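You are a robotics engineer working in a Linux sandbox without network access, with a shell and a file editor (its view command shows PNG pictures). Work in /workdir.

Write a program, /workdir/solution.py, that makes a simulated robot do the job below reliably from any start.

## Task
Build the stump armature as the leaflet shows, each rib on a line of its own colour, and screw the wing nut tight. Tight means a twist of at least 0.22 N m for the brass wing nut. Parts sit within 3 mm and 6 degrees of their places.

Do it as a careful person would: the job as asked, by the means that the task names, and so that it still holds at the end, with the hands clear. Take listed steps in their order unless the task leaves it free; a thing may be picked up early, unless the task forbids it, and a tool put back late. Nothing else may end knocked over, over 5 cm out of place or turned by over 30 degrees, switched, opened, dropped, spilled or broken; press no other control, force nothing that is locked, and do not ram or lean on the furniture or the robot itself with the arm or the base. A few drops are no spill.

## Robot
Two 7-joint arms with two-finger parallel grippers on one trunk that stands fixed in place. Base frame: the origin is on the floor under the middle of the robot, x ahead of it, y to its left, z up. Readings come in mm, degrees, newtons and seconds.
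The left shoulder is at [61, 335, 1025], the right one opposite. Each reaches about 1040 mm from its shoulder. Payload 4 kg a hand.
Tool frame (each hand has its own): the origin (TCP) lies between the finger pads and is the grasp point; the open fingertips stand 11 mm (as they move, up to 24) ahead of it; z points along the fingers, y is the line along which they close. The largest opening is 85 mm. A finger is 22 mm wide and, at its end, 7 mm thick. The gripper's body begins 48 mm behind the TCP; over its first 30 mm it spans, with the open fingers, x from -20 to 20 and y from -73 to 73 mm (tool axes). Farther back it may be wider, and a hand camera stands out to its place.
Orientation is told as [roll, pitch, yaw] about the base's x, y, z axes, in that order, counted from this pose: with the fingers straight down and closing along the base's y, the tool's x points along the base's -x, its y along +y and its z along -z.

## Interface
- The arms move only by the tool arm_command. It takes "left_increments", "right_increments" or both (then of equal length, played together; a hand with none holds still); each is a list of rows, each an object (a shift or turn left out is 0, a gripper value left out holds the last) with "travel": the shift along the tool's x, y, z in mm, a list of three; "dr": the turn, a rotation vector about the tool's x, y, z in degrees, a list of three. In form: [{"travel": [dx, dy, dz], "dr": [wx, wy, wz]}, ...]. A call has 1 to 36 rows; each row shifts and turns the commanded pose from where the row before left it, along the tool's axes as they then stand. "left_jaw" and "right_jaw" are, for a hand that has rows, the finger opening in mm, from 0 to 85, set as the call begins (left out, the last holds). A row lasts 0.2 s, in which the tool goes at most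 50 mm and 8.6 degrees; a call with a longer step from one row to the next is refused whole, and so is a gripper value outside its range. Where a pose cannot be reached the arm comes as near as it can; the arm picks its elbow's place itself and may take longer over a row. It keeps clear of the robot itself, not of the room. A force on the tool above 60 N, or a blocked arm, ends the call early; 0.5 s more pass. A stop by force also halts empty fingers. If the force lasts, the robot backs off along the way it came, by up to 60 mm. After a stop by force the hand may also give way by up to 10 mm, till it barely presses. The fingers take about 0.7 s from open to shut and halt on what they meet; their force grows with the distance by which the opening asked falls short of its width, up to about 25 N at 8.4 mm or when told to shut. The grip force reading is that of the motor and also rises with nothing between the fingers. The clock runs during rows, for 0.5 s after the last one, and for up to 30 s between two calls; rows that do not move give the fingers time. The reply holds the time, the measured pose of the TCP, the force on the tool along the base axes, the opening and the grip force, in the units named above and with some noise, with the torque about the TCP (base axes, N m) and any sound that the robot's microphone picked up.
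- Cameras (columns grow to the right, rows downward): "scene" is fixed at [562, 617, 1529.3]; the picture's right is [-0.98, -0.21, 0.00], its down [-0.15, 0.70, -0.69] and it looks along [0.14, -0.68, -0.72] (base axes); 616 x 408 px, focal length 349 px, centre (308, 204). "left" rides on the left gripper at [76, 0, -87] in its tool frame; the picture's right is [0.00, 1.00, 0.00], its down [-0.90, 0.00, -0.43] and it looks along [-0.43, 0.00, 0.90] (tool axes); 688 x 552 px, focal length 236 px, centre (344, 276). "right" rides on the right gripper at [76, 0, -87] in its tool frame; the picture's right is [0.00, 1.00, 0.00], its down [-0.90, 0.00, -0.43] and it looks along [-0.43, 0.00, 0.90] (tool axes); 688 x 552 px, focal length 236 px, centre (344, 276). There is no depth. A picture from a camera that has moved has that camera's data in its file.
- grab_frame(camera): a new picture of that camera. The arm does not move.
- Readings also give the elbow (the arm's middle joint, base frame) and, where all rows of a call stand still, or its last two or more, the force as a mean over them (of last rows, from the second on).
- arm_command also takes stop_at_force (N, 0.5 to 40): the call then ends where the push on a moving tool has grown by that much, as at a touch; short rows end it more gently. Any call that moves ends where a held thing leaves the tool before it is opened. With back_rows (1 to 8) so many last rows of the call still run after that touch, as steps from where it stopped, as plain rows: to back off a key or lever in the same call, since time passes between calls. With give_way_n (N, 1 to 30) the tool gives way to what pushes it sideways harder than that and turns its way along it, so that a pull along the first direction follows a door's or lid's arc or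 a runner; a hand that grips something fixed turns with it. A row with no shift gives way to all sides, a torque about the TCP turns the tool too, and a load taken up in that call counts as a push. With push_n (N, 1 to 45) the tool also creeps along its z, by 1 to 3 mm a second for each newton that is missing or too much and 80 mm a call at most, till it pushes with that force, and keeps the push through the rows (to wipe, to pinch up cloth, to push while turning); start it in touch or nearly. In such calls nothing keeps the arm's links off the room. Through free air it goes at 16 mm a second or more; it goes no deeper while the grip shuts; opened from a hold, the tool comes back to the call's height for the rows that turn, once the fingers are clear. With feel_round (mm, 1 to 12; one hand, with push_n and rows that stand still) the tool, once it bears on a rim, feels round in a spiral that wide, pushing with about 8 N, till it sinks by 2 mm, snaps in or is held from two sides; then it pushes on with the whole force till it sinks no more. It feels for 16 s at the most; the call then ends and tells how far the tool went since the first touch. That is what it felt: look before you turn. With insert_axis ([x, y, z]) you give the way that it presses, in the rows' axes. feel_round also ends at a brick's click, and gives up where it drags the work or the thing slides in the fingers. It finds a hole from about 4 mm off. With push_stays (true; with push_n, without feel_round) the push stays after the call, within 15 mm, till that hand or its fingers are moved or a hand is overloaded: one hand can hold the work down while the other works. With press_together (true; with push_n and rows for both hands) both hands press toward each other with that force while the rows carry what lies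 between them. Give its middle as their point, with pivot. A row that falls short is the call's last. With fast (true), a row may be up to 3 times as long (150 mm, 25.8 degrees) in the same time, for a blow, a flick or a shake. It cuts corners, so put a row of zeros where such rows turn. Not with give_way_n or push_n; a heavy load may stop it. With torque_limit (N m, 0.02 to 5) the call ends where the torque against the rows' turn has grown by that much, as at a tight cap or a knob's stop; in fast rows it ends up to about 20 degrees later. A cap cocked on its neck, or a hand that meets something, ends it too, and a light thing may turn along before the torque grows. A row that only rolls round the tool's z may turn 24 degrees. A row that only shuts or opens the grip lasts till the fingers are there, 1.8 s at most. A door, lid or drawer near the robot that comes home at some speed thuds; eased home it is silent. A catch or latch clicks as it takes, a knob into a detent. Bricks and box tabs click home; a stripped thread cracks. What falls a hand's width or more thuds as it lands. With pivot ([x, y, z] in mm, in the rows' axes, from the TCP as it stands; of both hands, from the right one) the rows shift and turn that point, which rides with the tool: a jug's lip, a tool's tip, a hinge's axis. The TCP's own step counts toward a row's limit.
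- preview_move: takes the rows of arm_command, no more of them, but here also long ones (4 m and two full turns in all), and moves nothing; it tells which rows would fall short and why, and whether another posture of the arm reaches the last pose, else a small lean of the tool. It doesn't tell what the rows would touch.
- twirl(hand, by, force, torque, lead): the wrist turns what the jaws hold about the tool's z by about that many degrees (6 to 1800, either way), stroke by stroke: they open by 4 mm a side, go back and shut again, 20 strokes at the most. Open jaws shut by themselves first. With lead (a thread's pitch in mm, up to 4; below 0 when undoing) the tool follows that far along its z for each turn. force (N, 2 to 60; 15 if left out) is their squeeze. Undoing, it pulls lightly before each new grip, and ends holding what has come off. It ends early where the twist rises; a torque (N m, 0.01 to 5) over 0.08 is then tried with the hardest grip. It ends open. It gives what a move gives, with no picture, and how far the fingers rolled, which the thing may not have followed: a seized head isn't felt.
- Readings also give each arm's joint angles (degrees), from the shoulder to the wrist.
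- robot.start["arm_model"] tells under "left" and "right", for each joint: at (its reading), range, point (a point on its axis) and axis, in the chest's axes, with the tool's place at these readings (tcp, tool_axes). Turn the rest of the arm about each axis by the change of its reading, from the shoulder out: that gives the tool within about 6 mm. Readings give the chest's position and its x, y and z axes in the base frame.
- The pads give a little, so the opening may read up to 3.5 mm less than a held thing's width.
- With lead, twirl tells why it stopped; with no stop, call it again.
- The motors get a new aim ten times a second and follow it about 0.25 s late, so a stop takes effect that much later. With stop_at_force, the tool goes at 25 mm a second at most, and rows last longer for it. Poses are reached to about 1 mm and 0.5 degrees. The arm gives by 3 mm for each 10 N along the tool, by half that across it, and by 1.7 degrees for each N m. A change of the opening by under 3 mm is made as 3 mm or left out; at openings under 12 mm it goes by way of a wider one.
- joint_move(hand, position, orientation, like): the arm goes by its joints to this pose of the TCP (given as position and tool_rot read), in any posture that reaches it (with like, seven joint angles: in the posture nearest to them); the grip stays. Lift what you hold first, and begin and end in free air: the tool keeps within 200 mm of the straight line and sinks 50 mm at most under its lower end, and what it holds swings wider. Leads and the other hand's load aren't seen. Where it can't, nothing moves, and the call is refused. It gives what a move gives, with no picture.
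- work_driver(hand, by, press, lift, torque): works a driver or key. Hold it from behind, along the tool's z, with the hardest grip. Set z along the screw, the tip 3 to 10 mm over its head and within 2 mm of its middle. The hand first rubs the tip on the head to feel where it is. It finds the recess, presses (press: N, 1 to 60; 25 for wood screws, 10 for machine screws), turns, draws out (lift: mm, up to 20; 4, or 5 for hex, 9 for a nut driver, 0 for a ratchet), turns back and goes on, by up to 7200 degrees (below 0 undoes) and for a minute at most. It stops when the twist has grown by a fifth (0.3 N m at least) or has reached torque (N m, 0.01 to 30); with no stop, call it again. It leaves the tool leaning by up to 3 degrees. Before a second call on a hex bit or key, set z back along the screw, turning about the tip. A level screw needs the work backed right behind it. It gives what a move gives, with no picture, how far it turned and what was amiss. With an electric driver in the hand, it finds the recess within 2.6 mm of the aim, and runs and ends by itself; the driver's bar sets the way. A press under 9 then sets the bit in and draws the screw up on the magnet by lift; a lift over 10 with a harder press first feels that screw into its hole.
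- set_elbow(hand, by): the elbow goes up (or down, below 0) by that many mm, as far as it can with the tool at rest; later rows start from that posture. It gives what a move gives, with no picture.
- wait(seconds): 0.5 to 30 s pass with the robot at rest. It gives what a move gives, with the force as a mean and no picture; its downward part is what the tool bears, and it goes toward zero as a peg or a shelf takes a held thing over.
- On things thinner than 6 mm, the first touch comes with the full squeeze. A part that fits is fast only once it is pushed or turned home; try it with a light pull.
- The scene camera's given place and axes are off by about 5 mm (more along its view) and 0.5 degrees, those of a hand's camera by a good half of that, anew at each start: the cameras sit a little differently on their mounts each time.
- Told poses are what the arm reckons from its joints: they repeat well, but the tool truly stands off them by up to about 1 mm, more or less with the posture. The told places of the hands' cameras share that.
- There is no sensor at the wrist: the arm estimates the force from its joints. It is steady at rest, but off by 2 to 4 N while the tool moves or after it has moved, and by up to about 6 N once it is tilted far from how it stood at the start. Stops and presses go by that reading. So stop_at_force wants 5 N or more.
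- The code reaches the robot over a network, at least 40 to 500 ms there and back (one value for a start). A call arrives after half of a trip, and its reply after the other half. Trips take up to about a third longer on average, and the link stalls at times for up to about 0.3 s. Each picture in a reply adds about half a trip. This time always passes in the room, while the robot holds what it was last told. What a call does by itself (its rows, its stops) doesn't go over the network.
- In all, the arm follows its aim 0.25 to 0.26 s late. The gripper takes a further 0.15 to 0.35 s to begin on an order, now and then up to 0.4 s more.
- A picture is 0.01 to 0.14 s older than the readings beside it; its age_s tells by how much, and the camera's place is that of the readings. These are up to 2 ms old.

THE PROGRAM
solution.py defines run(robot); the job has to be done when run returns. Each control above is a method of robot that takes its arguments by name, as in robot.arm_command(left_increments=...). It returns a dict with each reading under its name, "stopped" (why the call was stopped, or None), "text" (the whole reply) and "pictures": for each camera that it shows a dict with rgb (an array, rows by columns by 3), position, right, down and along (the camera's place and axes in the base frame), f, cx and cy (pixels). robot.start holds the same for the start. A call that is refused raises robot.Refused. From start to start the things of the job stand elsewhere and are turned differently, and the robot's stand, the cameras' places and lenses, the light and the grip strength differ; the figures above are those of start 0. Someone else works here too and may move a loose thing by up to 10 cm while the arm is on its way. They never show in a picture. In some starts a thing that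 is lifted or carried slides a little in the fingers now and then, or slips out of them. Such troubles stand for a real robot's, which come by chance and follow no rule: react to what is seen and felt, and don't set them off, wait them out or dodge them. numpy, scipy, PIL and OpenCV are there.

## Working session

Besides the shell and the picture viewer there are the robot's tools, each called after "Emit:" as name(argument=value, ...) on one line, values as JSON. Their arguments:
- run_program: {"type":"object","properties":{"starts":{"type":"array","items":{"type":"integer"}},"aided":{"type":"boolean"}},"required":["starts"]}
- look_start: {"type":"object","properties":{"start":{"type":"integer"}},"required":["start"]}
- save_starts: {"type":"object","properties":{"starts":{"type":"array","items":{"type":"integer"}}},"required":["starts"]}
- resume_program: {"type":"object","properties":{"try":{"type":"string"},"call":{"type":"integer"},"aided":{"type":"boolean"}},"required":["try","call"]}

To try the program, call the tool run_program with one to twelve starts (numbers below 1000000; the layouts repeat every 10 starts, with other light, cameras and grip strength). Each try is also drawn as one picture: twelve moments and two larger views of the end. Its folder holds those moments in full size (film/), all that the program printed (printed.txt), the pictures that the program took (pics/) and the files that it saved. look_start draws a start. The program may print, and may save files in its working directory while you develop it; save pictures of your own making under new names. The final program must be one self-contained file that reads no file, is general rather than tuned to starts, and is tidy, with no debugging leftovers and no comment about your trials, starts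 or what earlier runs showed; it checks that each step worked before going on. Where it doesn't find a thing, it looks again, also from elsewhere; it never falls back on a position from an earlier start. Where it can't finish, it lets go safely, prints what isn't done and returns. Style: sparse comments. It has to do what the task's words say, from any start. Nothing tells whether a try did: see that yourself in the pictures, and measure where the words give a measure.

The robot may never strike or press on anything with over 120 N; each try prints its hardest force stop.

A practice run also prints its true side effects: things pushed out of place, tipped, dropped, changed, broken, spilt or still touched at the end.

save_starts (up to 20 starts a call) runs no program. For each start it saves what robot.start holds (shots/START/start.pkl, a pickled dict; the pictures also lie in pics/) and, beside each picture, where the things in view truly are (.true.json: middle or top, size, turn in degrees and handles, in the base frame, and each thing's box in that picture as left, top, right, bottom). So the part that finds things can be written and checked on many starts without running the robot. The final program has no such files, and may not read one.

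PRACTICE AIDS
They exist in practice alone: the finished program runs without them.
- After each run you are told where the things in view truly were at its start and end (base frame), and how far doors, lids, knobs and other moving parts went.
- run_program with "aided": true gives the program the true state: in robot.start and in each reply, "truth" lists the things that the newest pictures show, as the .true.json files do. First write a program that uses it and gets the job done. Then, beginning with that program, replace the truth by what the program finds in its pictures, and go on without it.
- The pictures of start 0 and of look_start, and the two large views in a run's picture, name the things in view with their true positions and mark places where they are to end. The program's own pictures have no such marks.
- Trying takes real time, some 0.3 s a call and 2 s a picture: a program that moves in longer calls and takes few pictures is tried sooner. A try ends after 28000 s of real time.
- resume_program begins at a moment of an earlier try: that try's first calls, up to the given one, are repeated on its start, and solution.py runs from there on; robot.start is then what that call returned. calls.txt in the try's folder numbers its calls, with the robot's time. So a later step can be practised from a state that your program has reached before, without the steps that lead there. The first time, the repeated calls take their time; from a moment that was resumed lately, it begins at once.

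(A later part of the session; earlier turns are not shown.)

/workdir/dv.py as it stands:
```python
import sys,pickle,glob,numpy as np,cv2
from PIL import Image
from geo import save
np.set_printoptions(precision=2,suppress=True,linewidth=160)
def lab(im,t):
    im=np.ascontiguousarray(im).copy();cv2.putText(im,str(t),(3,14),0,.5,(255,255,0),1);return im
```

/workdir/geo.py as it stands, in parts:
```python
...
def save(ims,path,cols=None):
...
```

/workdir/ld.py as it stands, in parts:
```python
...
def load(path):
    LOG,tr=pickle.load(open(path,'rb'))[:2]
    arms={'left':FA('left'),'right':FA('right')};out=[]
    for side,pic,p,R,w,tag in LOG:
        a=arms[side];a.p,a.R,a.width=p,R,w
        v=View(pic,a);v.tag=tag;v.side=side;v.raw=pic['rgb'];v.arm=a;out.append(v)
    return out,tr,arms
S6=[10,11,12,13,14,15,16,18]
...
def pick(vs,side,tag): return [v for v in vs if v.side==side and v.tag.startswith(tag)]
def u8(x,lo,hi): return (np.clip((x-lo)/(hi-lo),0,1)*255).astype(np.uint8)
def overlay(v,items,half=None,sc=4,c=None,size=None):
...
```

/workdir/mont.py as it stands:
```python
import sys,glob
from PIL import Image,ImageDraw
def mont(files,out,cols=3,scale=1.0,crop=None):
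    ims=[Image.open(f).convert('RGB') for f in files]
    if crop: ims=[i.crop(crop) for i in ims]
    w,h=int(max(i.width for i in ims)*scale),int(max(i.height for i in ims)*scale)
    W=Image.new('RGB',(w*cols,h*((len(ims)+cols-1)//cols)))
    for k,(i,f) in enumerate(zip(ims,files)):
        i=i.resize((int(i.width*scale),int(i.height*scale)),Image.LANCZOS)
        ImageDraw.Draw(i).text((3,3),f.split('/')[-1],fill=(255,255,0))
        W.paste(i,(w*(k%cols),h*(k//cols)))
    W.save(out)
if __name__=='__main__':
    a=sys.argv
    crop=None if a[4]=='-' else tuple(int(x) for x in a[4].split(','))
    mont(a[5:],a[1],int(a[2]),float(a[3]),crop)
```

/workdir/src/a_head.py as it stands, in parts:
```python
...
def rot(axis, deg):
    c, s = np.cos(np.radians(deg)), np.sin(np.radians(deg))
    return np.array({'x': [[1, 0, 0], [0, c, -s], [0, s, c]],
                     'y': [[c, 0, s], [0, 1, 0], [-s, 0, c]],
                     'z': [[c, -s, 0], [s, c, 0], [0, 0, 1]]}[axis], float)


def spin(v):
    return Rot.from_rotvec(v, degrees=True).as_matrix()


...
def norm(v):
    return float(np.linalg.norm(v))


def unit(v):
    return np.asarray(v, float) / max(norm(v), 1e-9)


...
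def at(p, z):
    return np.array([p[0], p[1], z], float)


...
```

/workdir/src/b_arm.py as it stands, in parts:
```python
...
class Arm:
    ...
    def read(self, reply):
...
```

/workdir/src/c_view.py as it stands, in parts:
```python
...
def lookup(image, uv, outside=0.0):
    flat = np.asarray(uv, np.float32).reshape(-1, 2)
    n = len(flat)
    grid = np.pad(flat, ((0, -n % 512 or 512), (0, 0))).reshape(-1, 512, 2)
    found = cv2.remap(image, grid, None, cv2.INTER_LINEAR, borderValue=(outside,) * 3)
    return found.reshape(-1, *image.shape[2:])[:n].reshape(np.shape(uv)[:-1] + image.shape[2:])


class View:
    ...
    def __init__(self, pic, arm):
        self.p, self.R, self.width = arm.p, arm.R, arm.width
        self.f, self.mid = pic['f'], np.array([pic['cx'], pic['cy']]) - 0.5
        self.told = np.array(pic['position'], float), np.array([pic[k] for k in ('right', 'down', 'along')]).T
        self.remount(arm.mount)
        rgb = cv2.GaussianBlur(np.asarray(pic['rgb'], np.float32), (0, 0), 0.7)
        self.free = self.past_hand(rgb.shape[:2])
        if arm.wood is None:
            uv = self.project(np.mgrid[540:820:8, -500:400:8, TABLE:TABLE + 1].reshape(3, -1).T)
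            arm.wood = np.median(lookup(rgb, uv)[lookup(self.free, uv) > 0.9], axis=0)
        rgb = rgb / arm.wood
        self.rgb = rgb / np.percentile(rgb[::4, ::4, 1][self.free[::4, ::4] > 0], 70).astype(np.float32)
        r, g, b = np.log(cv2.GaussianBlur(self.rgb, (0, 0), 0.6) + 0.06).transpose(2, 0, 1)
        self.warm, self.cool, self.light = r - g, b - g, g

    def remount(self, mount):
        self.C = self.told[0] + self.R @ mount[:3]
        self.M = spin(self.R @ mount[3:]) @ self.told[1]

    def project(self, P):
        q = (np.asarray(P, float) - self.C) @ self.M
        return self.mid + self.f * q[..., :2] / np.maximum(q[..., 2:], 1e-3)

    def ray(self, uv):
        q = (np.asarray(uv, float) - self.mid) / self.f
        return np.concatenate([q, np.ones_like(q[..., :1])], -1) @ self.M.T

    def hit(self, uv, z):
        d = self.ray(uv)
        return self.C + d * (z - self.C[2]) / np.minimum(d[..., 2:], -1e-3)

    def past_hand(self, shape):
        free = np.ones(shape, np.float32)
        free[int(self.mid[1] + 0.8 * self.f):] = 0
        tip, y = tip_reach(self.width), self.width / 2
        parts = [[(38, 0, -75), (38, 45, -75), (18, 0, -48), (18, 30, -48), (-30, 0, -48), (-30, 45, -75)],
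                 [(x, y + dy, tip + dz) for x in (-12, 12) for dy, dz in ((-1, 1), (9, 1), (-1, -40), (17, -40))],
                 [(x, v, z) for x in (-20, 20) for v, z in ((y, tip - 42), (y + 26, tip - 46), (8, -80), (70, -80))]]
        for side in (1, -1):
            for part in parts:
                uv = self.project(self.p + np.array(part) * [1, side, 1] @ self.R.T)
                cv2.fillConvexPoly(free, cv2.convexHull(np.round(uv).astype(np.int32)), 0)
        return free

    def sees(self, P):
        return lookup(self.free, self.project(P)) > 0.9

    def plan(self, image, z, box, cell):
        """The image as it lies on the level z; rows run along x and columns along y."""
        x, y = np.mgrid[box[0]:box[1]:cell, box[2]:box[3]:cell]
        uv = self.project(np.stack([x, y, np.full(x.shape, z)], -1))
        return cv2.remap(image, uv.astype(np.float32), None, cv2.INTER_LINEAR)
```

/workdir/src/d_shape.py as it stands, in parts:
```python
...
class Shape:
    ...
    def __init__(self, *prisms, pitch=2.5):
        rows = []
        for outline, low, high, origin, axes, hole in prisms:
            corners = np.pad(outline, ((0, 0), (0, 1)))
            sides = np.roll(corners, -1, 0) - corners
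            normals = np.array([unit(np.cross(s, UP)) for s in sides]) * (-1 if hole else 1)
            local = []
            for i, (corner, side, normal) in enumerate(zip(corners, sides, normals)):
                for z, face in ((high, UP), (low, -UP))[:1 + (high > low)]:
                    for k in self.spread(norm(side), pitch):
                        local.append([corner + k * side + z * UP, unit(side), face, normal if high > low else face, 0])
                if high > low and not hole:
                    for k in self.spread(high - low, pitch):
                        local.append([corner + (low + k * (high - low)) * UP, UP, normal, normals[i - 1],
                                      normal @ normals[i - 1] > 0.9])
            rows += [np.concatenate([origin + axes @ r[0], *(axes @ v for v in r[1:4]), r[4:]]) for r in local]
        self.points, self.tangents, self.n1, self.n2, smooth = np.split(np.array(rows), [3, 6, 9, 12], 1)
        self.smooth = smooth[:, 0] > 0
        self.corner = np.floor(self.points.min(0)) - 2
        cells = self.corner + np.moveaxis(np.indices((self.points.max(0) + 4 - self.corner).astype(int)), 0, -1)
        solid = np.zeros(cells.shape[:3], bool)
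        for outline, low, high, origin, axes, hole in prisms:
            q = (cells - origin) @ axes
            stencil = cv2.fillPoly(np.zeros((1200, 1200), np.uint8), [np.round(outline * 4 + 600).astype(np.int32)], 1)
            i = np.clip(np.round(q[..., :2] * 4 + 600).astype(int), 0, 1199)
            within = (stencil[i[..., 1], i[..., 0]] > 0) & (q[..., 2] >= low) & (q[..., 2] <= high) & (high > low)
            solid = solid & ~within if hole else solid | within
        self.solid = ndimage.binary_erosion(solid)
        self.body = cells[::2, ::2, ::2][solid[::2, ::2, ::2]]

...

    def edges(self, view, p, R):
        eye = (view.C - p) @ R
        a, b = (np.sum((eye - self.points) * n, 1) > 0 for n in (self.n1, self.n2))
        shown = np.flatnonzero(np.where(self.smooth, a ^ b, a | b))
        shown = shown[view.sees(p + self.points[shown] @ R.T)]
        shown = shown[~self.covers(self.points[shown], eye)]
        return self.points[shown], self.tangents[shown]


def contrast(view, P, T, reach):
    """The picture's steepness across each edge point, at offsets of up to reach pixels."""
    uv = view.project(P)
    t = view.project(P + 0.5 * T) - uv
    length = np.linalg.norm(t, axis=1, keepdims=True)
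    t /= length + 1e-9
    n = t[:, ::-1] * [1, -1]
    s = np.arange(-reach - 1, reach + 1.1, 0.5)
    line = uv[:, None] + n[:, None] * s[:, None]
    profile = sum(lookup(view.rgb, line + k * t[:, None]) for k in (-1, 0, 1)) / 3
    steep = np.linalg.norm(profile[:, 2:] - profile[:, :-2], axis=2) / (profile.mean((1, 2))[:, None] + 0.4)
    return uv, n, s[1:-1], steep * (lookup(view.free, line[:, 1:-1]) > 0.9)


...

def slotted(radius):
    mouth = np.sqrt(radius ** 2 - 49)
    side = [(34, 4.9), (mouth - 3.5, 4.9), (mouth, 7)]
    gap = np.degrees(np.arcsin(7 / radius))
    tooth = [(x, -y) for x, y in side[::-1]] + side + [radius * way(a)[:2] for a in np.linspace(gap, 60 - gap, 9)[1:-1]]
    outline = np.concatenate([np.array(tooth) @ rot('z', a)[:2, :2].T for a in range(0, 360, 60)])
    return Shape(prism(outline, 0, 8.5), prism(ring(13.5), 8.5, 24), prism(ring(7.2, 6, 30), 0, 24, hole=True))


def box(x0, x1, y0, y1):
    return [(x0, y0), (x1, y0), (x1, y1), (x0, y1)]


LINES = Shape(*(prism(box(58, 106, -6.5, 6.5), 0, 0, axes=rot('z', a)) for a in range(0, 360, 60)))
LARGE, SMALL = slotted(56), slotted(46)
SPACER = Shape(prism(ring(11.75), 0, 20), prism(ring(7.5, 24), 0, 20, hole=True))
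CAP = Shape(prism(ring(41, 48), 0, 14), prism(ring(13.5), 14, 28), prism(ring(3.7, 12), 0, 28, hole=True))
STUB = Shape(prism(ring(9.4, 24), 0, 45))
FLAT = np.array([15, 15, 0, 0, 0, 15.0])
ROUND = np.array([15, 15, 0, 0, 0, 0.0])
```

```bash
cd /workdir; python3 - <<'EOF'
s=open('src/d_shape.py').read()
a=s.index('def contrast');b=s.index('def slotted')
s=s[:a]+'''def across(view, P, T):
    """Where edge points lie in the picture, and the way across each edge there."""
    uv = view.project(P)
    t = view.project(P + 0.5 * T) - uv
    return uv, t[:, ::-1] * [1, -1] / (np.linalg.norm(t, axis=1, keepdims=True) + 1e-9)


def matches(view, P, T, reach):
    """The best edge within reach (pixels) of each point: its place, its normal and the trust in it."""
    uv, n = across(view, P, T)
    s = np.arange(-reach - 1, reach + 1.1, 0.5)
    line = uv[:, None] + n[:, None] * s[:, None]
    profile = sum(lookup(view.rgb, line + k * n[:, None, ::-1] * [1, -1]) for k in (-1, 0, 1)) / 3
    steep = np.linalg.norm(profile[:, 2:] - profile[:, :-2], axis=2) / (profile.mean((1, 2))[:, None] + 0.4)
    a, b, c, s = steep[:, :-2], steep[:, 1:-1], steep[:, 2:], s[2:-2]
    worth = np.minimum(b, 0.1 + 0.3 * b) * ((b >= a) & (b > c)) * np.exp(-0.7 * (s / reach) ** 2)
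    k = worth.argmax(1)
    a, b, c, worth = (v[np.arange(len(k)), k] for v in (a, b, c, worth))
    offset = s[k] + 0.25 * (a - c) / np.minimum(a - 2 * b + c, -1e-6) * (worth > 0)
    return uv + n * offset[:, None], n, np.clip((b - 0.02) / 0.04, 0, 1) * (worth > 0)


def pad_edges():
    inner, outer, tip, heel = 42.9, 49.25, 7.95, -26.35
    ends = np.array([[(11, inner, heel), (11, inner, tip)], [(11, outer, 0), (11, outer, tip)],
                     [(11, inner, tip), (11, outer, tip)], [(11, inner, heel), (11, outer, heel)],
                     [(-11, inner, -17), (-11, inner, tip)], [(-11, inner, tip), (11, inner, tip)]])
    ends = np.concatenate([ends, ends * [1, -1, 1]])
    return np.array([(a + k * (b - a), unit(b - a)) for a, b in ends for k in np.linspace(0.2, 0.8, 8)]).swapaxes(0, 1)


def fit(shape, views, p, R, slack, reaches=(5, 3, 2, 2), frame=np.eye(3), arm=None, pads=False):
    """Move a pose onto the edges in the views; slack bounds its shifts and turns along the frame's axes.

    With an arm, the mount of its camera is found as well. Returns the pose and the share of edges met.
    """
    slack = np.concatenate([slack, [6, 6, 10, 0.6, 0.6, 0.6] if arm else np.zeros(6)])
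    axes = np.flatnonzero(slack)
    x = np.concatenate([np.zeros(6), arm.mount if arm else np.zeros(6)])

    def pose(x):
        for view in views if arm else ():
            view.remount(x[6:])
        return p + frame @ x[:3], spin(frame @ x[3:6]) @ R

    def misses(x):
        q, Q = pose(x)
        return np.concatenate([np.sum((v.project(P if fixed else q + P @ Q.T) - uv) * n, 1)
                               for v, fixed, P, uv, n, _ in found])

    for reach in reaches:
        q, Q = pose(x)
        seen = [(v, *shape.edges(v, q, Q)) for v in views]
        found = [(v, False, P, *matches(v, q + P @ Q.T, T @ Q.T, reach)) for v, P, T in seen if len(P) > 4]
        if not found:
            return p, R, 0.0
        for v in views if pads else ():
            P, T = pad_edges() @ v.R.T
            found.append((v, True, v.p + P, *matches(v, v.p + P, T, reach)))
        trust = np.concatenate([f[-1] for f in found])
        e = misses(x)
        J = np.array([(misses(x + 0.05 * np.eye(12)[i]) - e) / 0.05 for i in axes]).T.reshape(len(e), -1)
        step, prior = np.zeros(len(axes)), 16 / slack[axes] ** 2
        for scale in (0.6 * reach, 0.4 * reach, 0.25 * reach, 0.25 * reach):
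            w = trust / (1 + ((e + J @ step) / scale) ** 2)
            step = -np.linalg.solve(J.T @ (J * w[:, None]) + np.diag(prior), J.T @ (w * e) + prior * x[axes])
        x[axes] += step
    if arm:
        arm.mount = x[6:]
    return *pose(x), float(np.mean(trust * (abs(misses(x)) < 1.2)))


def scan(view, shape, poses, area, tints=(), keep=6):
    """The likeliest places in an area (x0, x1, y0, y1) for a shape in any of the poses (height, axes).

    Each of the tints is a map of a colour, with the points of the shape that bear that colour.
    """
    hits = []
    size = np.array(view.free.shape[::-1]) - 1
    tiles = [np.linspace(a, b, int(np.ceil((b - a) / 70)) + 1) for a, b in (area[:2], area[2:])]
    for x0, x1 in zip(tiles[0], tiles[0][1:]):
        for y0, y1 in zip(tiles[1], tiles[1][1:]):
            for z, R in poses:
                middle = np.array([(x0 + x1) / 2, (y0 + y1) / 2, z])
                depth = (middle + R @ shape.points.mean(0) - view.C) @ view.M[:, 2]
                cell = 2.0 * max(depth, 100) / view.f
                x, y = np.mgrid[x0:x1:cell, y0:y1:cell]
                places = np.stack([x.ravel(), y.ravel(), np.full(x.size, z)], 1)

                def pixels(P):
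                    uv = view.project(places[:, None] + P @ R.T)
                    return np.clip(np.round(uv), 0, size).astype(int).transpose(2, 0, 1)[::-1]

                colour = np.ones(len(places))
                for tint, P in tints:
                    v, u = pixels(P[::len(P) // 24 + 1])
                    colour *= (tint * view.free)[v, u].sum(1) / np.maximum(view.free[v, u].sum(1), 0.5 * v.shape[1])
                places, colour = places[colour > 0.25], colour[colour > 0.25]
                if depth < 60 or not len(places):
                    continue
                P, T = shape.edges(view, middle, R, masked=False)
                some = np.random.default_rng(0).permutation(len(P))[:90]
                n = across(view, middle + P[some] @ R.T, T[some] @ R.T)[1]
                v, u = pixels(P[some])
                steep = view.steep[np.round(np.arctan2(n[:, 1], n[:, 0]) * 8 / np.pi).astype(int) % 8, v, u]
                score = colour * steep.sum(1) / np.maximum(view.free[v, u].sum(1), 0.7 * len(some))
                for _ in range(2):
                    k = score.argmax()
                    hits.append((score[k], places[k], R))
                    score = score * (np.linalg.norm(places - places[k], axis=1) > 14)
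    best = []
    for score, p, R in sorted(hits, key=lambda hit: -hit[0]):
        if len(best) < keep and all(norm(p + R @ shape.middle - q - Q @ shape.middle) > 14 for _, q, Q in best):
            best.append((score, p, R))
    return best


'''+s[b:]
s=s.replace("""    def edges(self, view, p, R):""","""    def edges(self, view, p, R, masked=True):""")
s=s.replace("""        shown = shown[view.sees(p + self.points[shown] @ R.T)]
""","""        if masked:
            shown = shown[view.sees(p + self.points[shown] @ R.T)]
""")
s=s.replace("""        self.smooth = smooth[:, 0] > 0
""","""        self.smooth = smooth[:, 0] > 0
        self.middle = (self.points.min(0) + self.points.max(0)) / 2
""")
s=s.replace("R @ shape.points.mean(0)","R @ shape.middle")
s=s.replace("self.body = cells[::2, ::2, ::2][solid[::2, ::2, ::2]]","self.body = np.random.default_rng(0).permutation(cells[self.solid])[:200]")
s=s.replace("box(58, 106, -6.5, 6.5)","box(58.2, 104.95, -6.36, 6.36)")
open('src/d_shape.py','w').write(s)
s=open('src/c_view.py').read()
s=s.replace("""        self.warm, self.cool, self.light = r - g, b - g, g
""","""        self.warm, self.cool, self.light = r - g, b - g, g

    @cached_property
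    def steep(self):
        \"\"\"How much of an edge lies at or next to each pixel, for eight ways across it.\"\"\"
        level = cv2.blur(self.rgb.mean(2), (7, 7)) + 0.4
        gx, gy = (cv2.Sobel(self.rgb, cv2.CV_32F, *d, scale=1 / 8) for d in ((1, 0), (0, 1)))
        xx, xy, yy = ((a * b).sum(2) for a, b in ((gx, gx), (gx, gy), (gy, gy)))
        strength = np.sqrt(xx + yy) / level
        strength = np.clip((strength - 0.02) / 0.06, 0, 1) ** 0.7 * np.minimum(1, strength / cv2.dilate(strength + 1e-6, np.ones((5, 5)))) ** 2
        angle = np.arctan2(2 * xy, xx - yy)
        return np.array([cv2.dilate(strength * np.maximum(0, np.cos(angle - k * np.pi / 4)), np.ones((2, 2))) * self.free
                         for k in range(8)])

    def tint(self, name):
        dim = cv2.morphologyEx(self.light, cv2.MORPH_CLOSE, np.ones((61, 61))) - self.light
        sign = {'red': (self.warm - 0.3) / 0.15, 'blue': np.minimum(self.cool - 0.3, -self.warm * 1.5 - 0.1) / 0.15,
                'green': np.minimum(-self.warm - 0.25, 0.5 - self.cool) / 0.15,
                'grey': np.minimum((dim - 0.3) / 0.3, (0.25 - abs(self.warm)) / 0.1),
                'brown': np.minimum(self.warm - 0.06, 0.42 - self.warm) / 0.06,
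                'brass': (-self.cool - 0.15) / 0.15,
                'pale': np.minimum(0.2 - abs(self.warm), 0.25 - abs(self.cool)) / 0.08}[name]
        return np.clip(sign, 0, 1)
""")
s=s.replace("        free[int(self.mid[1] + 0.8 * self.f):] = 0\n","        free[int(self.mid[1] + 0.8 * self.f):] = free[:2] = free[:, :2] = free[:, -2:] = 0\n")
open('src/c_view.py','w').write(s)
s=open('src/a_head.py').read()
s='from functools import cached_property\n\n'+s
open('src/a_head.py','w').write(s)
EOF
cat >> ld.py <<'EOF'
def loadc(s):
    vs,tr,arms=load('runs/006_start%d/log.pkl'%s)
    B=T(tr,'base')[0];b=at(B['centre'],763)
    for side in ('left','right'):
        V=pick(vs,side,'base')+pick(vs,side,'survey')[:1]
        p,R,q=fit(LINES,V,b,rot('z',B['yaw']),[30,30,0,0,0,30],(8,5,3,2),arm=arms[side])
        p,R,q=fit(LINES,V,p,R,[30,30,5,0,0,30],(5,4,3,2,2),arm=arms[side],pads=True)
        for v in vs:
            if v.side==side: v.remount(arms[side].mount);v.free=v.past_hand(v.free.shape)
        arms[side].base=p,R,q
    return vs,tr,arms
EOF
cat > t5.py <<'EOF'
from ld import *
import time
ims=[]
for s in S6:
    vs,tr,arms=loadc(s)
    print(s,[(a.mount.round(1).tolist(),round(a.base[0][2],1),round(a.base[2],2)) for a in arms.values()])
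    for side,name,sh,tn,yaws,area in (('left','large',LARGE,'pale',range(0,60,6),(520,900,0,450)),('left','small',SMALL,'pale',range(0,60,6),(520,900,0,450)),('left','spacer',SPACER,'grey',[0],(520,900,0,450)),('left','cap',CAP,'green',[0],(520,950,0,450)),('right','stub',STUB,'brown',[0],(505,800,-560,-150))):
        v=pick(vs,side,'survey')[0];t=time.time()
        H=scan(v,sh,[(741,rot('z',a)) for a in yaws],area,[(v.tint(tn),sh.body)],keep=len(T(tr,name))+2)
        out=[]
        for sc,p,R in H:
            p,R,q=fit(sh,[v],p,R,FLAT if len(yaws)>1 else ROUND,(3,2,2))
            d=[(p-t['centre'])[:2] for t in T(tr,name)] or [p[:2]]
            d=min(d,key=norm)
            out.append('%.2f/%.2f %s'%(sc,q,d.round(1).tolist() if norm(d)<8 or name=='cap' else 'X'))
        print('   ',name,'%.1fs'%(time.time()-t),' | '.join(out))
EOF
python3 t5.py
```

```text
10 [([-3.2, -0.0, 6.8, 0.1, -0.1, -0.3], np.float64(763.6), 0.89), ([2.4, -2.1, -3.3, 0.1, -0.1, -0.1], np.float64(764.1), 0.96)]
    large 1.9s 0.54/0.86 [0.1, -0.5] | 0.26/0.48 X | 0.25/0.45 X
    small 1.7s 0.53/0.90 [-1.3, -1.2] | 0.51/0.93 [-1.0, -0.6] | 0.25/0.54 X | 0.21/0.21 X
    spacer 0.1s 0.65/0.90 [-1.6, -1.9] | 0.62/0.91 [-1.0, -1.8] | 0.55/0.98 [-0.8, -0.8] | 0.21/0.62 X | 0.13/0.61 X
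    cap 0.1s 0.53/0.56 [833.3, 234.6] | 0.15/0.31 [831.7, 223.0]
    stub 0.1s 0.64/0.93 [-0.3, -0.4] | 0.53/0.97 [0.5, -0.3] | 0.47/0.76 X | 0.47/0.81 [-2.1, -2.0] | 0.42/0.55 X
11 [([3.6, -1.3, -1.5, -0.0, -0.3, -0.2], np.float64(764.2), 0.87), ([-1.5, 3.9, 0.6, 0.2, -0.1, 0.0], np.float64(764.2), 0.87)]
    large 1.9s 0.53/0.87 [-0.9, -1.3] | 0.25/0.48 X | 0.23/0.31 X
    small 1.7s 0.50/0.91 [-0.3, -0.6] | 0.45/0.92 [-1.0, -1.2] | 0.26/0.47 X | 0.22/0.43 X
    spacer 0.1s 0.70/0.92 [-0.2, -1.3] | 0.65/0.98 [-0.5, -1.1] | 0.49/0.96 [0.6, -1.5] | 0.20/0.59 X | 0.15/0.60 X
    cap 0.1s 0.54/0.63 [839.8, 272.2] | 0.14/0.18 [843.9, 257.2]
    stub 0.1s 0.63/1.00 [0.5, 0.2] | 0.53/0.91 [0.5, 0.4] | 0.51/0.90 [0.8, -0.3] | 0.41/0.62 X | 0.36/0.73 X
12 [([1.3, 1.5, 0.1, 0.3, -0.3, 0.1], np.float64(762.4), 0.87), ([-3.6, -1.7, 7.0, -0.3, -0.1, 0.1], np.float64(765.0), 0.9)]
    large 1.7s 0.51/0.86 [-0.4, 0.8] | 0.34/0.43 X | 0.28/0.49 X
    small 1.6s 0.58/0.92 [-1.8, 0.5] | 0.51/0.90 [-1.8, 1.5] | 0.25/0.57 X | 0.19/0.27 X
    spacer 0.1s 0.70/0.91 [-1.9, 0.2] | 0.66/0.98 [-1.9, -0.2] | 0.62/0.97 [-2.1, 2.8] | 0.16/0.61 X | 0.14/0.64 X
    cap 0.1s 0.50/0.73 [804.6, 246.9] | 0.13/0.20 [808.5, 231.0]
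    stub 0.1s 0.61/0.90 [1.2, 1.7] | 0.58/0.93 [0.5, 1.5] | 0.57/0.96 [-0.0, 0.8] | 0.38/0.53 X | 0.34/0.58 X
13 [([4.0, 1.9, -2.1, -0.1, -0.4, -0.2], np.float64(763.8), 0.87), ([-2.5, 1.5, 4.6, 0.1, 0.2, -0.0], np.float64(764.0), 0.86)]
    large 1.8s 0.52/0.83 [-1.4, 0.3] | 0.31/0.45 X | 0.25/0.45 X
    small 1.8s 0.51/0.88 [-2.1, 1.3] | 0.50/0.85 [-1.6, 0.8] | 0.26/0.42 X | 0.23/0.35 X
    spacer 0.1s 0.70/0.83 [-1.6, 0.2] | 0.67/0.89 [-1.4, 0.6] | 0.67/0.92 [-2.1, -0.6] | 0.18/0.55 X | 0.15/0.60 X
    cap 0.1s 0.56/0.71 [813.0, 251.0] | 0.12/0.19 [805.4, 237.6]
    stub 0.1s 0.69/0.99 [-0.4, 0.5] | 0.68/0.97 [0.2, 0.0] | 0.62/0.93 [1.4, -0.2] | 0.36/0.70 X | 0.34/0.51 X
14 [([0.7, 0.1, -1.1, 0.0, 0.1, 0.2], np.float64(764.6), 0.85), ([-1.7, -2.8, 11.1, -0.1, -0.2, 0.2], np.float64(763.2), 0.88)]
    large 1.8s 0.48/0.78 [0.0, -0.0] | 0.31/0.50 X | 0.23/0.41 X
    small 1.6s 0.61/0.86 [0.7, -0.2] | 0.43/0.85 [0.7, -0.4] | 0.32/0.56 X | 0.19/0.29 X
    spacer 0.1s 0.63/0.83 [0.8, -0.5] | 0.59/0.89 [-0.1, -1.0] | 0.50/0.84 [0.7, -0.8] | 0.16/0.51 X | 0.12/0.54 X
    cap 0.1s 0.52/0.56 [876.6, 253.1] | 0.20/0.20 [905.4, 253.8]
    stub 0.1s 0.70/0.97 [-2.2, 1.5] | 0.60/0.94 [-1.6, 1.2] | 0.59/0.90 [-2.0, 0.5] | 0.40/0.68 X | 0.39/0.73 X
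15 [([0.4, 3.1, -1.7, -0.1, -0.2, 0.3], np.float64(763.2), 0.86), ([1.7, -2.4, 0.1, -0.2, -0.1, 0.0], np.float64(764.5), 0.85)]
    large 1.6s 0.48/0.84 [1.8, 0.5] | 0.29/0.46 X | 0.29/0.51 X
    small 1.6s 0.58/0.92 [1.1, 0.4] | 0.53/0.91 [1.0, 1.1] | 0.33/0.58 X | 0.19/0.23 X
    spacer 0.1s 0.71/0.95 [1.6, -0.1] | 0.70/0.90 [1.0, 0.6] | 0.64/0.96 [1.0, 0.5] | 0.18/0.57 X | 0.15/0.60 X
    cap 0.1s 0.54/0.52 [834.5, 266.6] | 0.09/0.14 [851.1, 261.5]
    stub 0.1s 0.57/0.76 [2.3, 2.4] | 0.45/0.96 [1.5, -1.9] | 0.41/0.92 [0.5, -0.5] | 0.35/0.62 X | 0.31/0.47 X
16 [([0.4, -2.4, 1.4, -0.0, -0.2, -0.1], np.float64(762.1), 0.88), ([-0.8, 2.2, -1.8, 0.2, 0.3, 0.2], np.float64(764.3), 0.89)]
    large 1.7s 0.51/0.85 [-0.7, 1.5] | 0.27/0.45 X | 0.25/0.46 X
    small 1.6s 0.55/0.91 [-1.6, 2.6] | 0.49/0.89 [-0.8, 1.4] | 0.25/0.52 X | 0.20/0.18 X
    spacer 0.1s 0.71/0.97 [-0.6, 0.0] | 0.69/0.95 [-1.5, 1.0] | 0.56/0.96 [-0.7, 1.9] | 0.18/0.59 X | 0.14/0.49 X
    cap 0.0s 0.11/0.98 [936.2, 160.4] | 0.03/0.11 [897.2, 150.0]
    stub 0.1s 0.60/0.94 [1.2, 0.4] | 0.55/0.94 [1.4, -0.6] | 0.49/0.92 [1.0, -0.2] | 0.38/0.56 X | 0.33/0.48 X
18 [([0.1, 0.8, 1.9, -0.1, 0.2, -0.0], np.float64(763.6), 0.88), ([2.8, -1.8, 0.8, 0.0, 0.1, -0.4], np.float64(763.9), 0.89)]
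    large 1.7s 0.58/0.90 [1.6, 1.1] | 0.29/0.44 X | 0.28/0.48 X
    small 1.6s 0.52/0.91 [0.7, 1.2] | 0.44/0.88 [1.8, 1.4] | 0.29/0.56 X | 0.19/0.32 X
    spacer 0.1s 0.64/0.94 [1.0, 0.5] | 0.62/0.91 [0.8, 1.4] | 0.60/0.98 [0.8, 1.1] | 0.18/0.64 X | 0.16/0.63 X
    cap 0.1s 0.52/0.58 [876.5, 242.2] | 0.19/0.23 [909.2, 257.8]
    stub 0.1s 0.69/0.96 [0.5, -1.4] | 0.59/1.00 [0.1, -0.7] | 0.54/0.90 [1.2, -1.4] | 0.51/0.76 X | 0.43/0.69 X
```

```bash
cd /workdir; cat > t6.py <<'EOF'
from ld import *
ims=[]
for s in (10,13,16):
    vs,tr,arms=loadc(s)
    V=[v for v in vs if v.side=='left']
    c={10:[833,234.6],13:[813,251],16:[880,250]}[s]
    if s==16:
        ims.append(cv2.resize(V[0].raw,None,fx=.6,fy=.6));ims.append(cv2.resize(V[2].raw,None,fx=.6,fy=.6));continue
    p,R,q=fit(CAP,V,at(c,741),np.eye(3),ROUND)
    W=sorted([v for v in V if v.sees(p)],key=lambda v:norm(v.C-p))[:2]
    for v in W: ims.append(overlay(v,[(CAP,p,R)],half=65,size=400))
    t=T(tr,'large')[0];v=pick(vs,'left','large')[0]
    p,R,q=fit(LARGE,[v],at(t['centre'],741),rot('z',t['yaw']),FLAT);ims.append(overlay(v,[(LARGE,p,R)],half=75,size=400))
    v=pick(vs,'right','survey2')[0]
    H=scan(v,SPACER,[(741,np.eye(3))],(510,700,-520,-300),[(v.tint('brass'),SPACER.body*[.5,.5,.5])],1)
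    print(H[0][:2])
    W=sorted([v for v in vs if v.side=='right' and v.sees(H[0][1])],key=lambda v:norm(v.C-H[0][1]))[:3]
    for v in W[:2]: ims.append(overlay(v,[],c=H[0][1]+[0,0,10],half=30,size=400))
save(ims,'v/a.png',5)
EOF
python3 t6.py; ls runs/003_start7/pics runs/004_start7/pics runs/005_start7/pics | grep png | tr '\n' ' '
```

```text
(np.float64(0.3313044741320684), array([ 609.48, -410.77,  741.  ]))
(np.float64(0.2150040783432865), array([ 625.95, -467.38,  741.  ]))
000_left.png 000_right.png 000_scene.png 008_left.png 010_left.png 013_left.png 015_left.png 018_left.png 020_left.png 029_left.png 031_left.png 034_left.png 036_left.png 039_left.png 043_left.png 045_left.png 049_left.png 051_left.png 055_right.png 059_right.png 063_right.png 065_right.png 067_right.png 000_left.png 000_right.png 000_scene.png 016_right.png 021_right.png 026_left.png 027_right.png 037_right.png 041_right.png 046_left.png 047_right.png 058_right.png 062_right.png 066_left.png 068_left.png 078_right.png 082_right.png 086_left.png 089_left.png 000_left.png 000_right.png 000_scene.png 039_right.png 043_right.png 045_right.png 048_right.png 052_left.png 053_right.png 055_left.png 068_right.png 072_right.png 074_right.png 077_right.png 080_left.png 081_right.png 084_left.png 
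```

View /workdir/v/a.png

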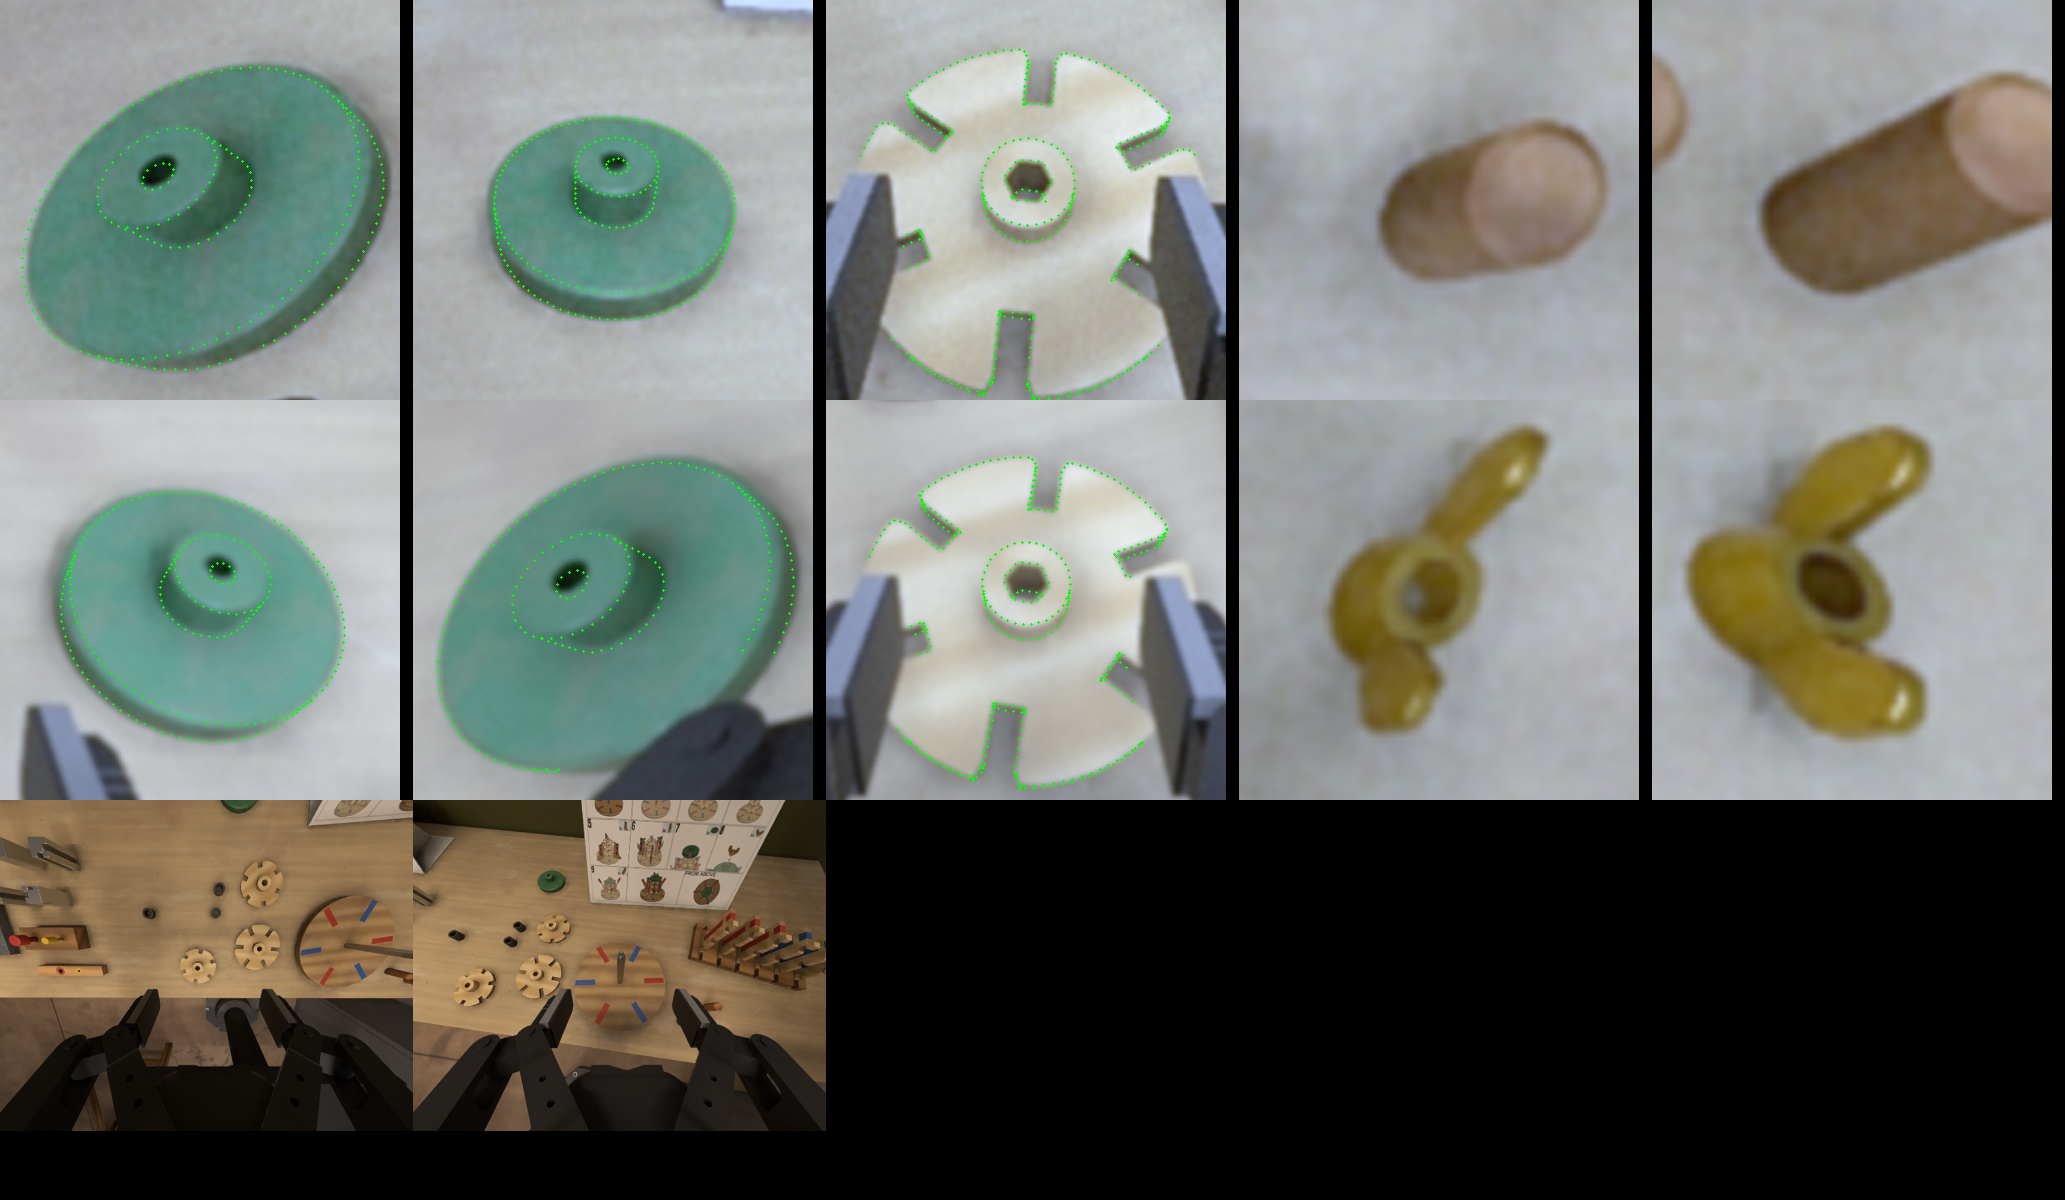

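```bash
cd /workdir; cat > t7.py <<'EOF'
from ld import *
import geo
def plane(v,O,ex,ey,w,h,s):
    u=(np.arange(int(w*s))+.5)/s-w/2;t=(np.arange(int(h*s))+.5)/s-h/2
    P=np.array(O,float)+u[None,:,None]*np.array(ex,float)+t[:,None,None]*np.array(ey,float)
    return u8(cv2.remap(v.rgb,v.project(P).astype(np.float32),None,cv2.INTER_CUBIC).clip(0)**.7,0,1.35)
def nutpose(vs):
    V=[v for v in vs if v.side=='right']
    x,y=np.mgrid[510:720:1.,-540:-280:1.];acc=0
    for v in V:
        t=np.clip((-v.cool-.25-np.maximum(v.warm-.05,0))/.1,0,1)
        acc=acc+v.plan(t*v.free,748,(510,720,-540,-280),1)
    k=cv2.GaussianBlur(acc,(0,0),4).argmax();c=np.array([x.flat[k],y.flat[k],741])
    return c,sorted([v for v in V if v.sees(c+[0,0,10])],key=lambda v:norm(v.C-c))
if __name__=='__main__':
  ims=[]
  for s in S6:
    vs,tr,arms=loadc(s)
    c,W=nutpose(vs)
    print(s,c,[(v.tag[:7],int(norm(v.C-c)),int(np.degrees(np.arcsin(unit(v.C-c)[2])))) for v in W[:5]])
    for v in W[:3]:
        ims.append(lab(overlay(v,[],c=c+[0,0,10],half=28,size=240),s))
  save(ims,'v/a.png',8)
EOF
python3 t7.py; python3 mont.py v/b.png 3 1.3 130,60,560,420 runs/003_start7/pics/{059,063,065,067}_right.png runs/005_start7/pics/{043,045}_right.png
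```

```text
10 [ 550. -371.  741.] [('branch ', 228, 86), ('survey2', 266, 78), ('rack', 368, 56), ('survey', 369, 77), ('base2', 441, 49)]
11 [ 568. -402.  741.] [('survey2', 264, 76), ('rack', 352, 58), ('survey', 364, 77), ('base0', 437, 52), ('base2', 450, 47)]
12 [ 637. -498.  741.] [('branch ', 283, 49), ('survey2', 300, 56), ('branch ', 329, 40), ('rack', 331, 62), ('survey', 385, 65)]
13 [ 627. -462.  741.] [('survey2', 282, 63), ('branch ', 292, 48), ('rack', 327, 64), ('survey', 372, 70), ('base0', 481, 45)]
14 [ 545. -355.  741.] [('branch ', 216, 80), ('survey2', 250, 78), ('survey', 353, 77), ('rack', 359, 53), ('base2', 428, 48)]
15 [ 625. -444.  741.] [('branch ', 263, 58), ('survey2', 280, 66), ('rack', 331, 65), ('survey', 372, 73), ('base0', 465, 48)]
16 [ 543. -413.  741.] [('survey2', 272, 71), ('rack', 367, 55), ('survey', 374, 73), ('base0', 447, 51), ('base1', 462, 46)]
18 [ 581. -357.  741.] [('branch ', 224, 86), ('survey2', 258, 85), ('rack', 350, 59), ('survey', 359, 82), ('base2', 418, 52)]
```

View /workdir/v/a.png

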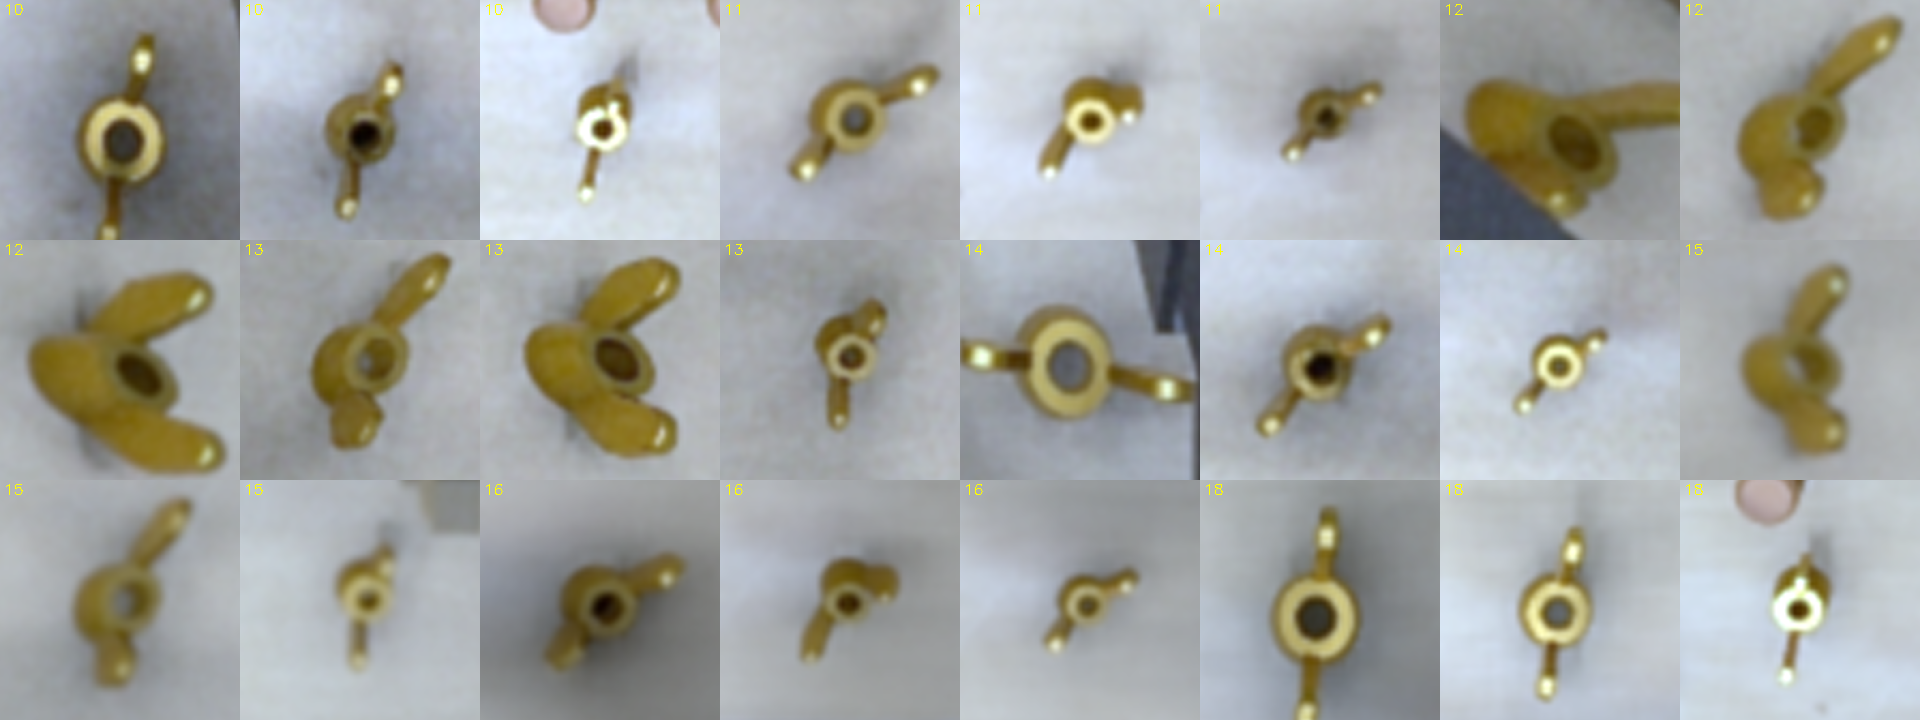

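View /workdir/v/b.png

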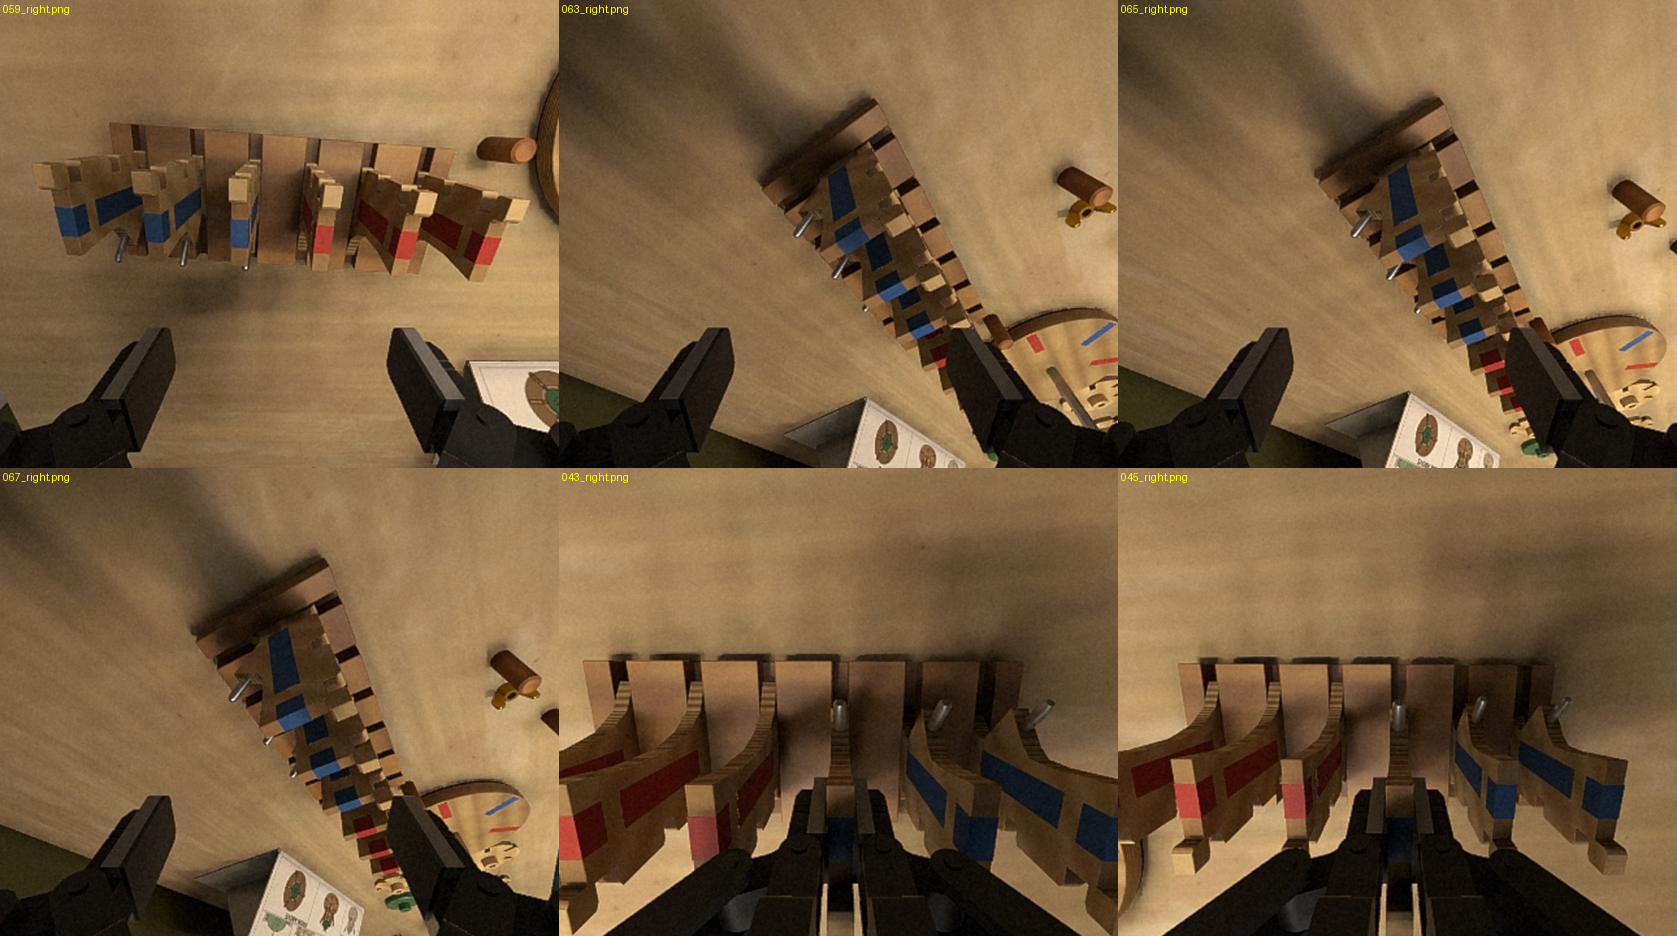

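```bash
cd /workdir; python3 mont.py v/b.png 4 0.7 - runs/004_start7/pics/{026,046,066,068,086,089}_left.png runs/005_start7/pics/{052,055}_left.png; cat runs/004_start7/pics/{027,047}_right.json; grep -n "rib\|jump" runs/004_start7/printed.txt | head -20
```

```text
{"position": [428.0, -199.5, 1118.5], "right": [-0.0026, 1.0, -0.0044], "down": [0.7958, 0.0047, 0.6056], "along": [0.6056, -0.002, -0.7958], "f": 236.3, "cx": 344.0, "cy": 276.0, "age_s": 0.106}{"position": [427.5, -199.7, 1118.1], "right": [0.0023, 1.0, 0.0006], "down": [0.7944, -0.0021, 0.6074], "along": [0.6074, -0.0009, -0.7944], "f": 236.3, "cx": 344.0, "cy": 276.0, "age_s": 0.12}
```

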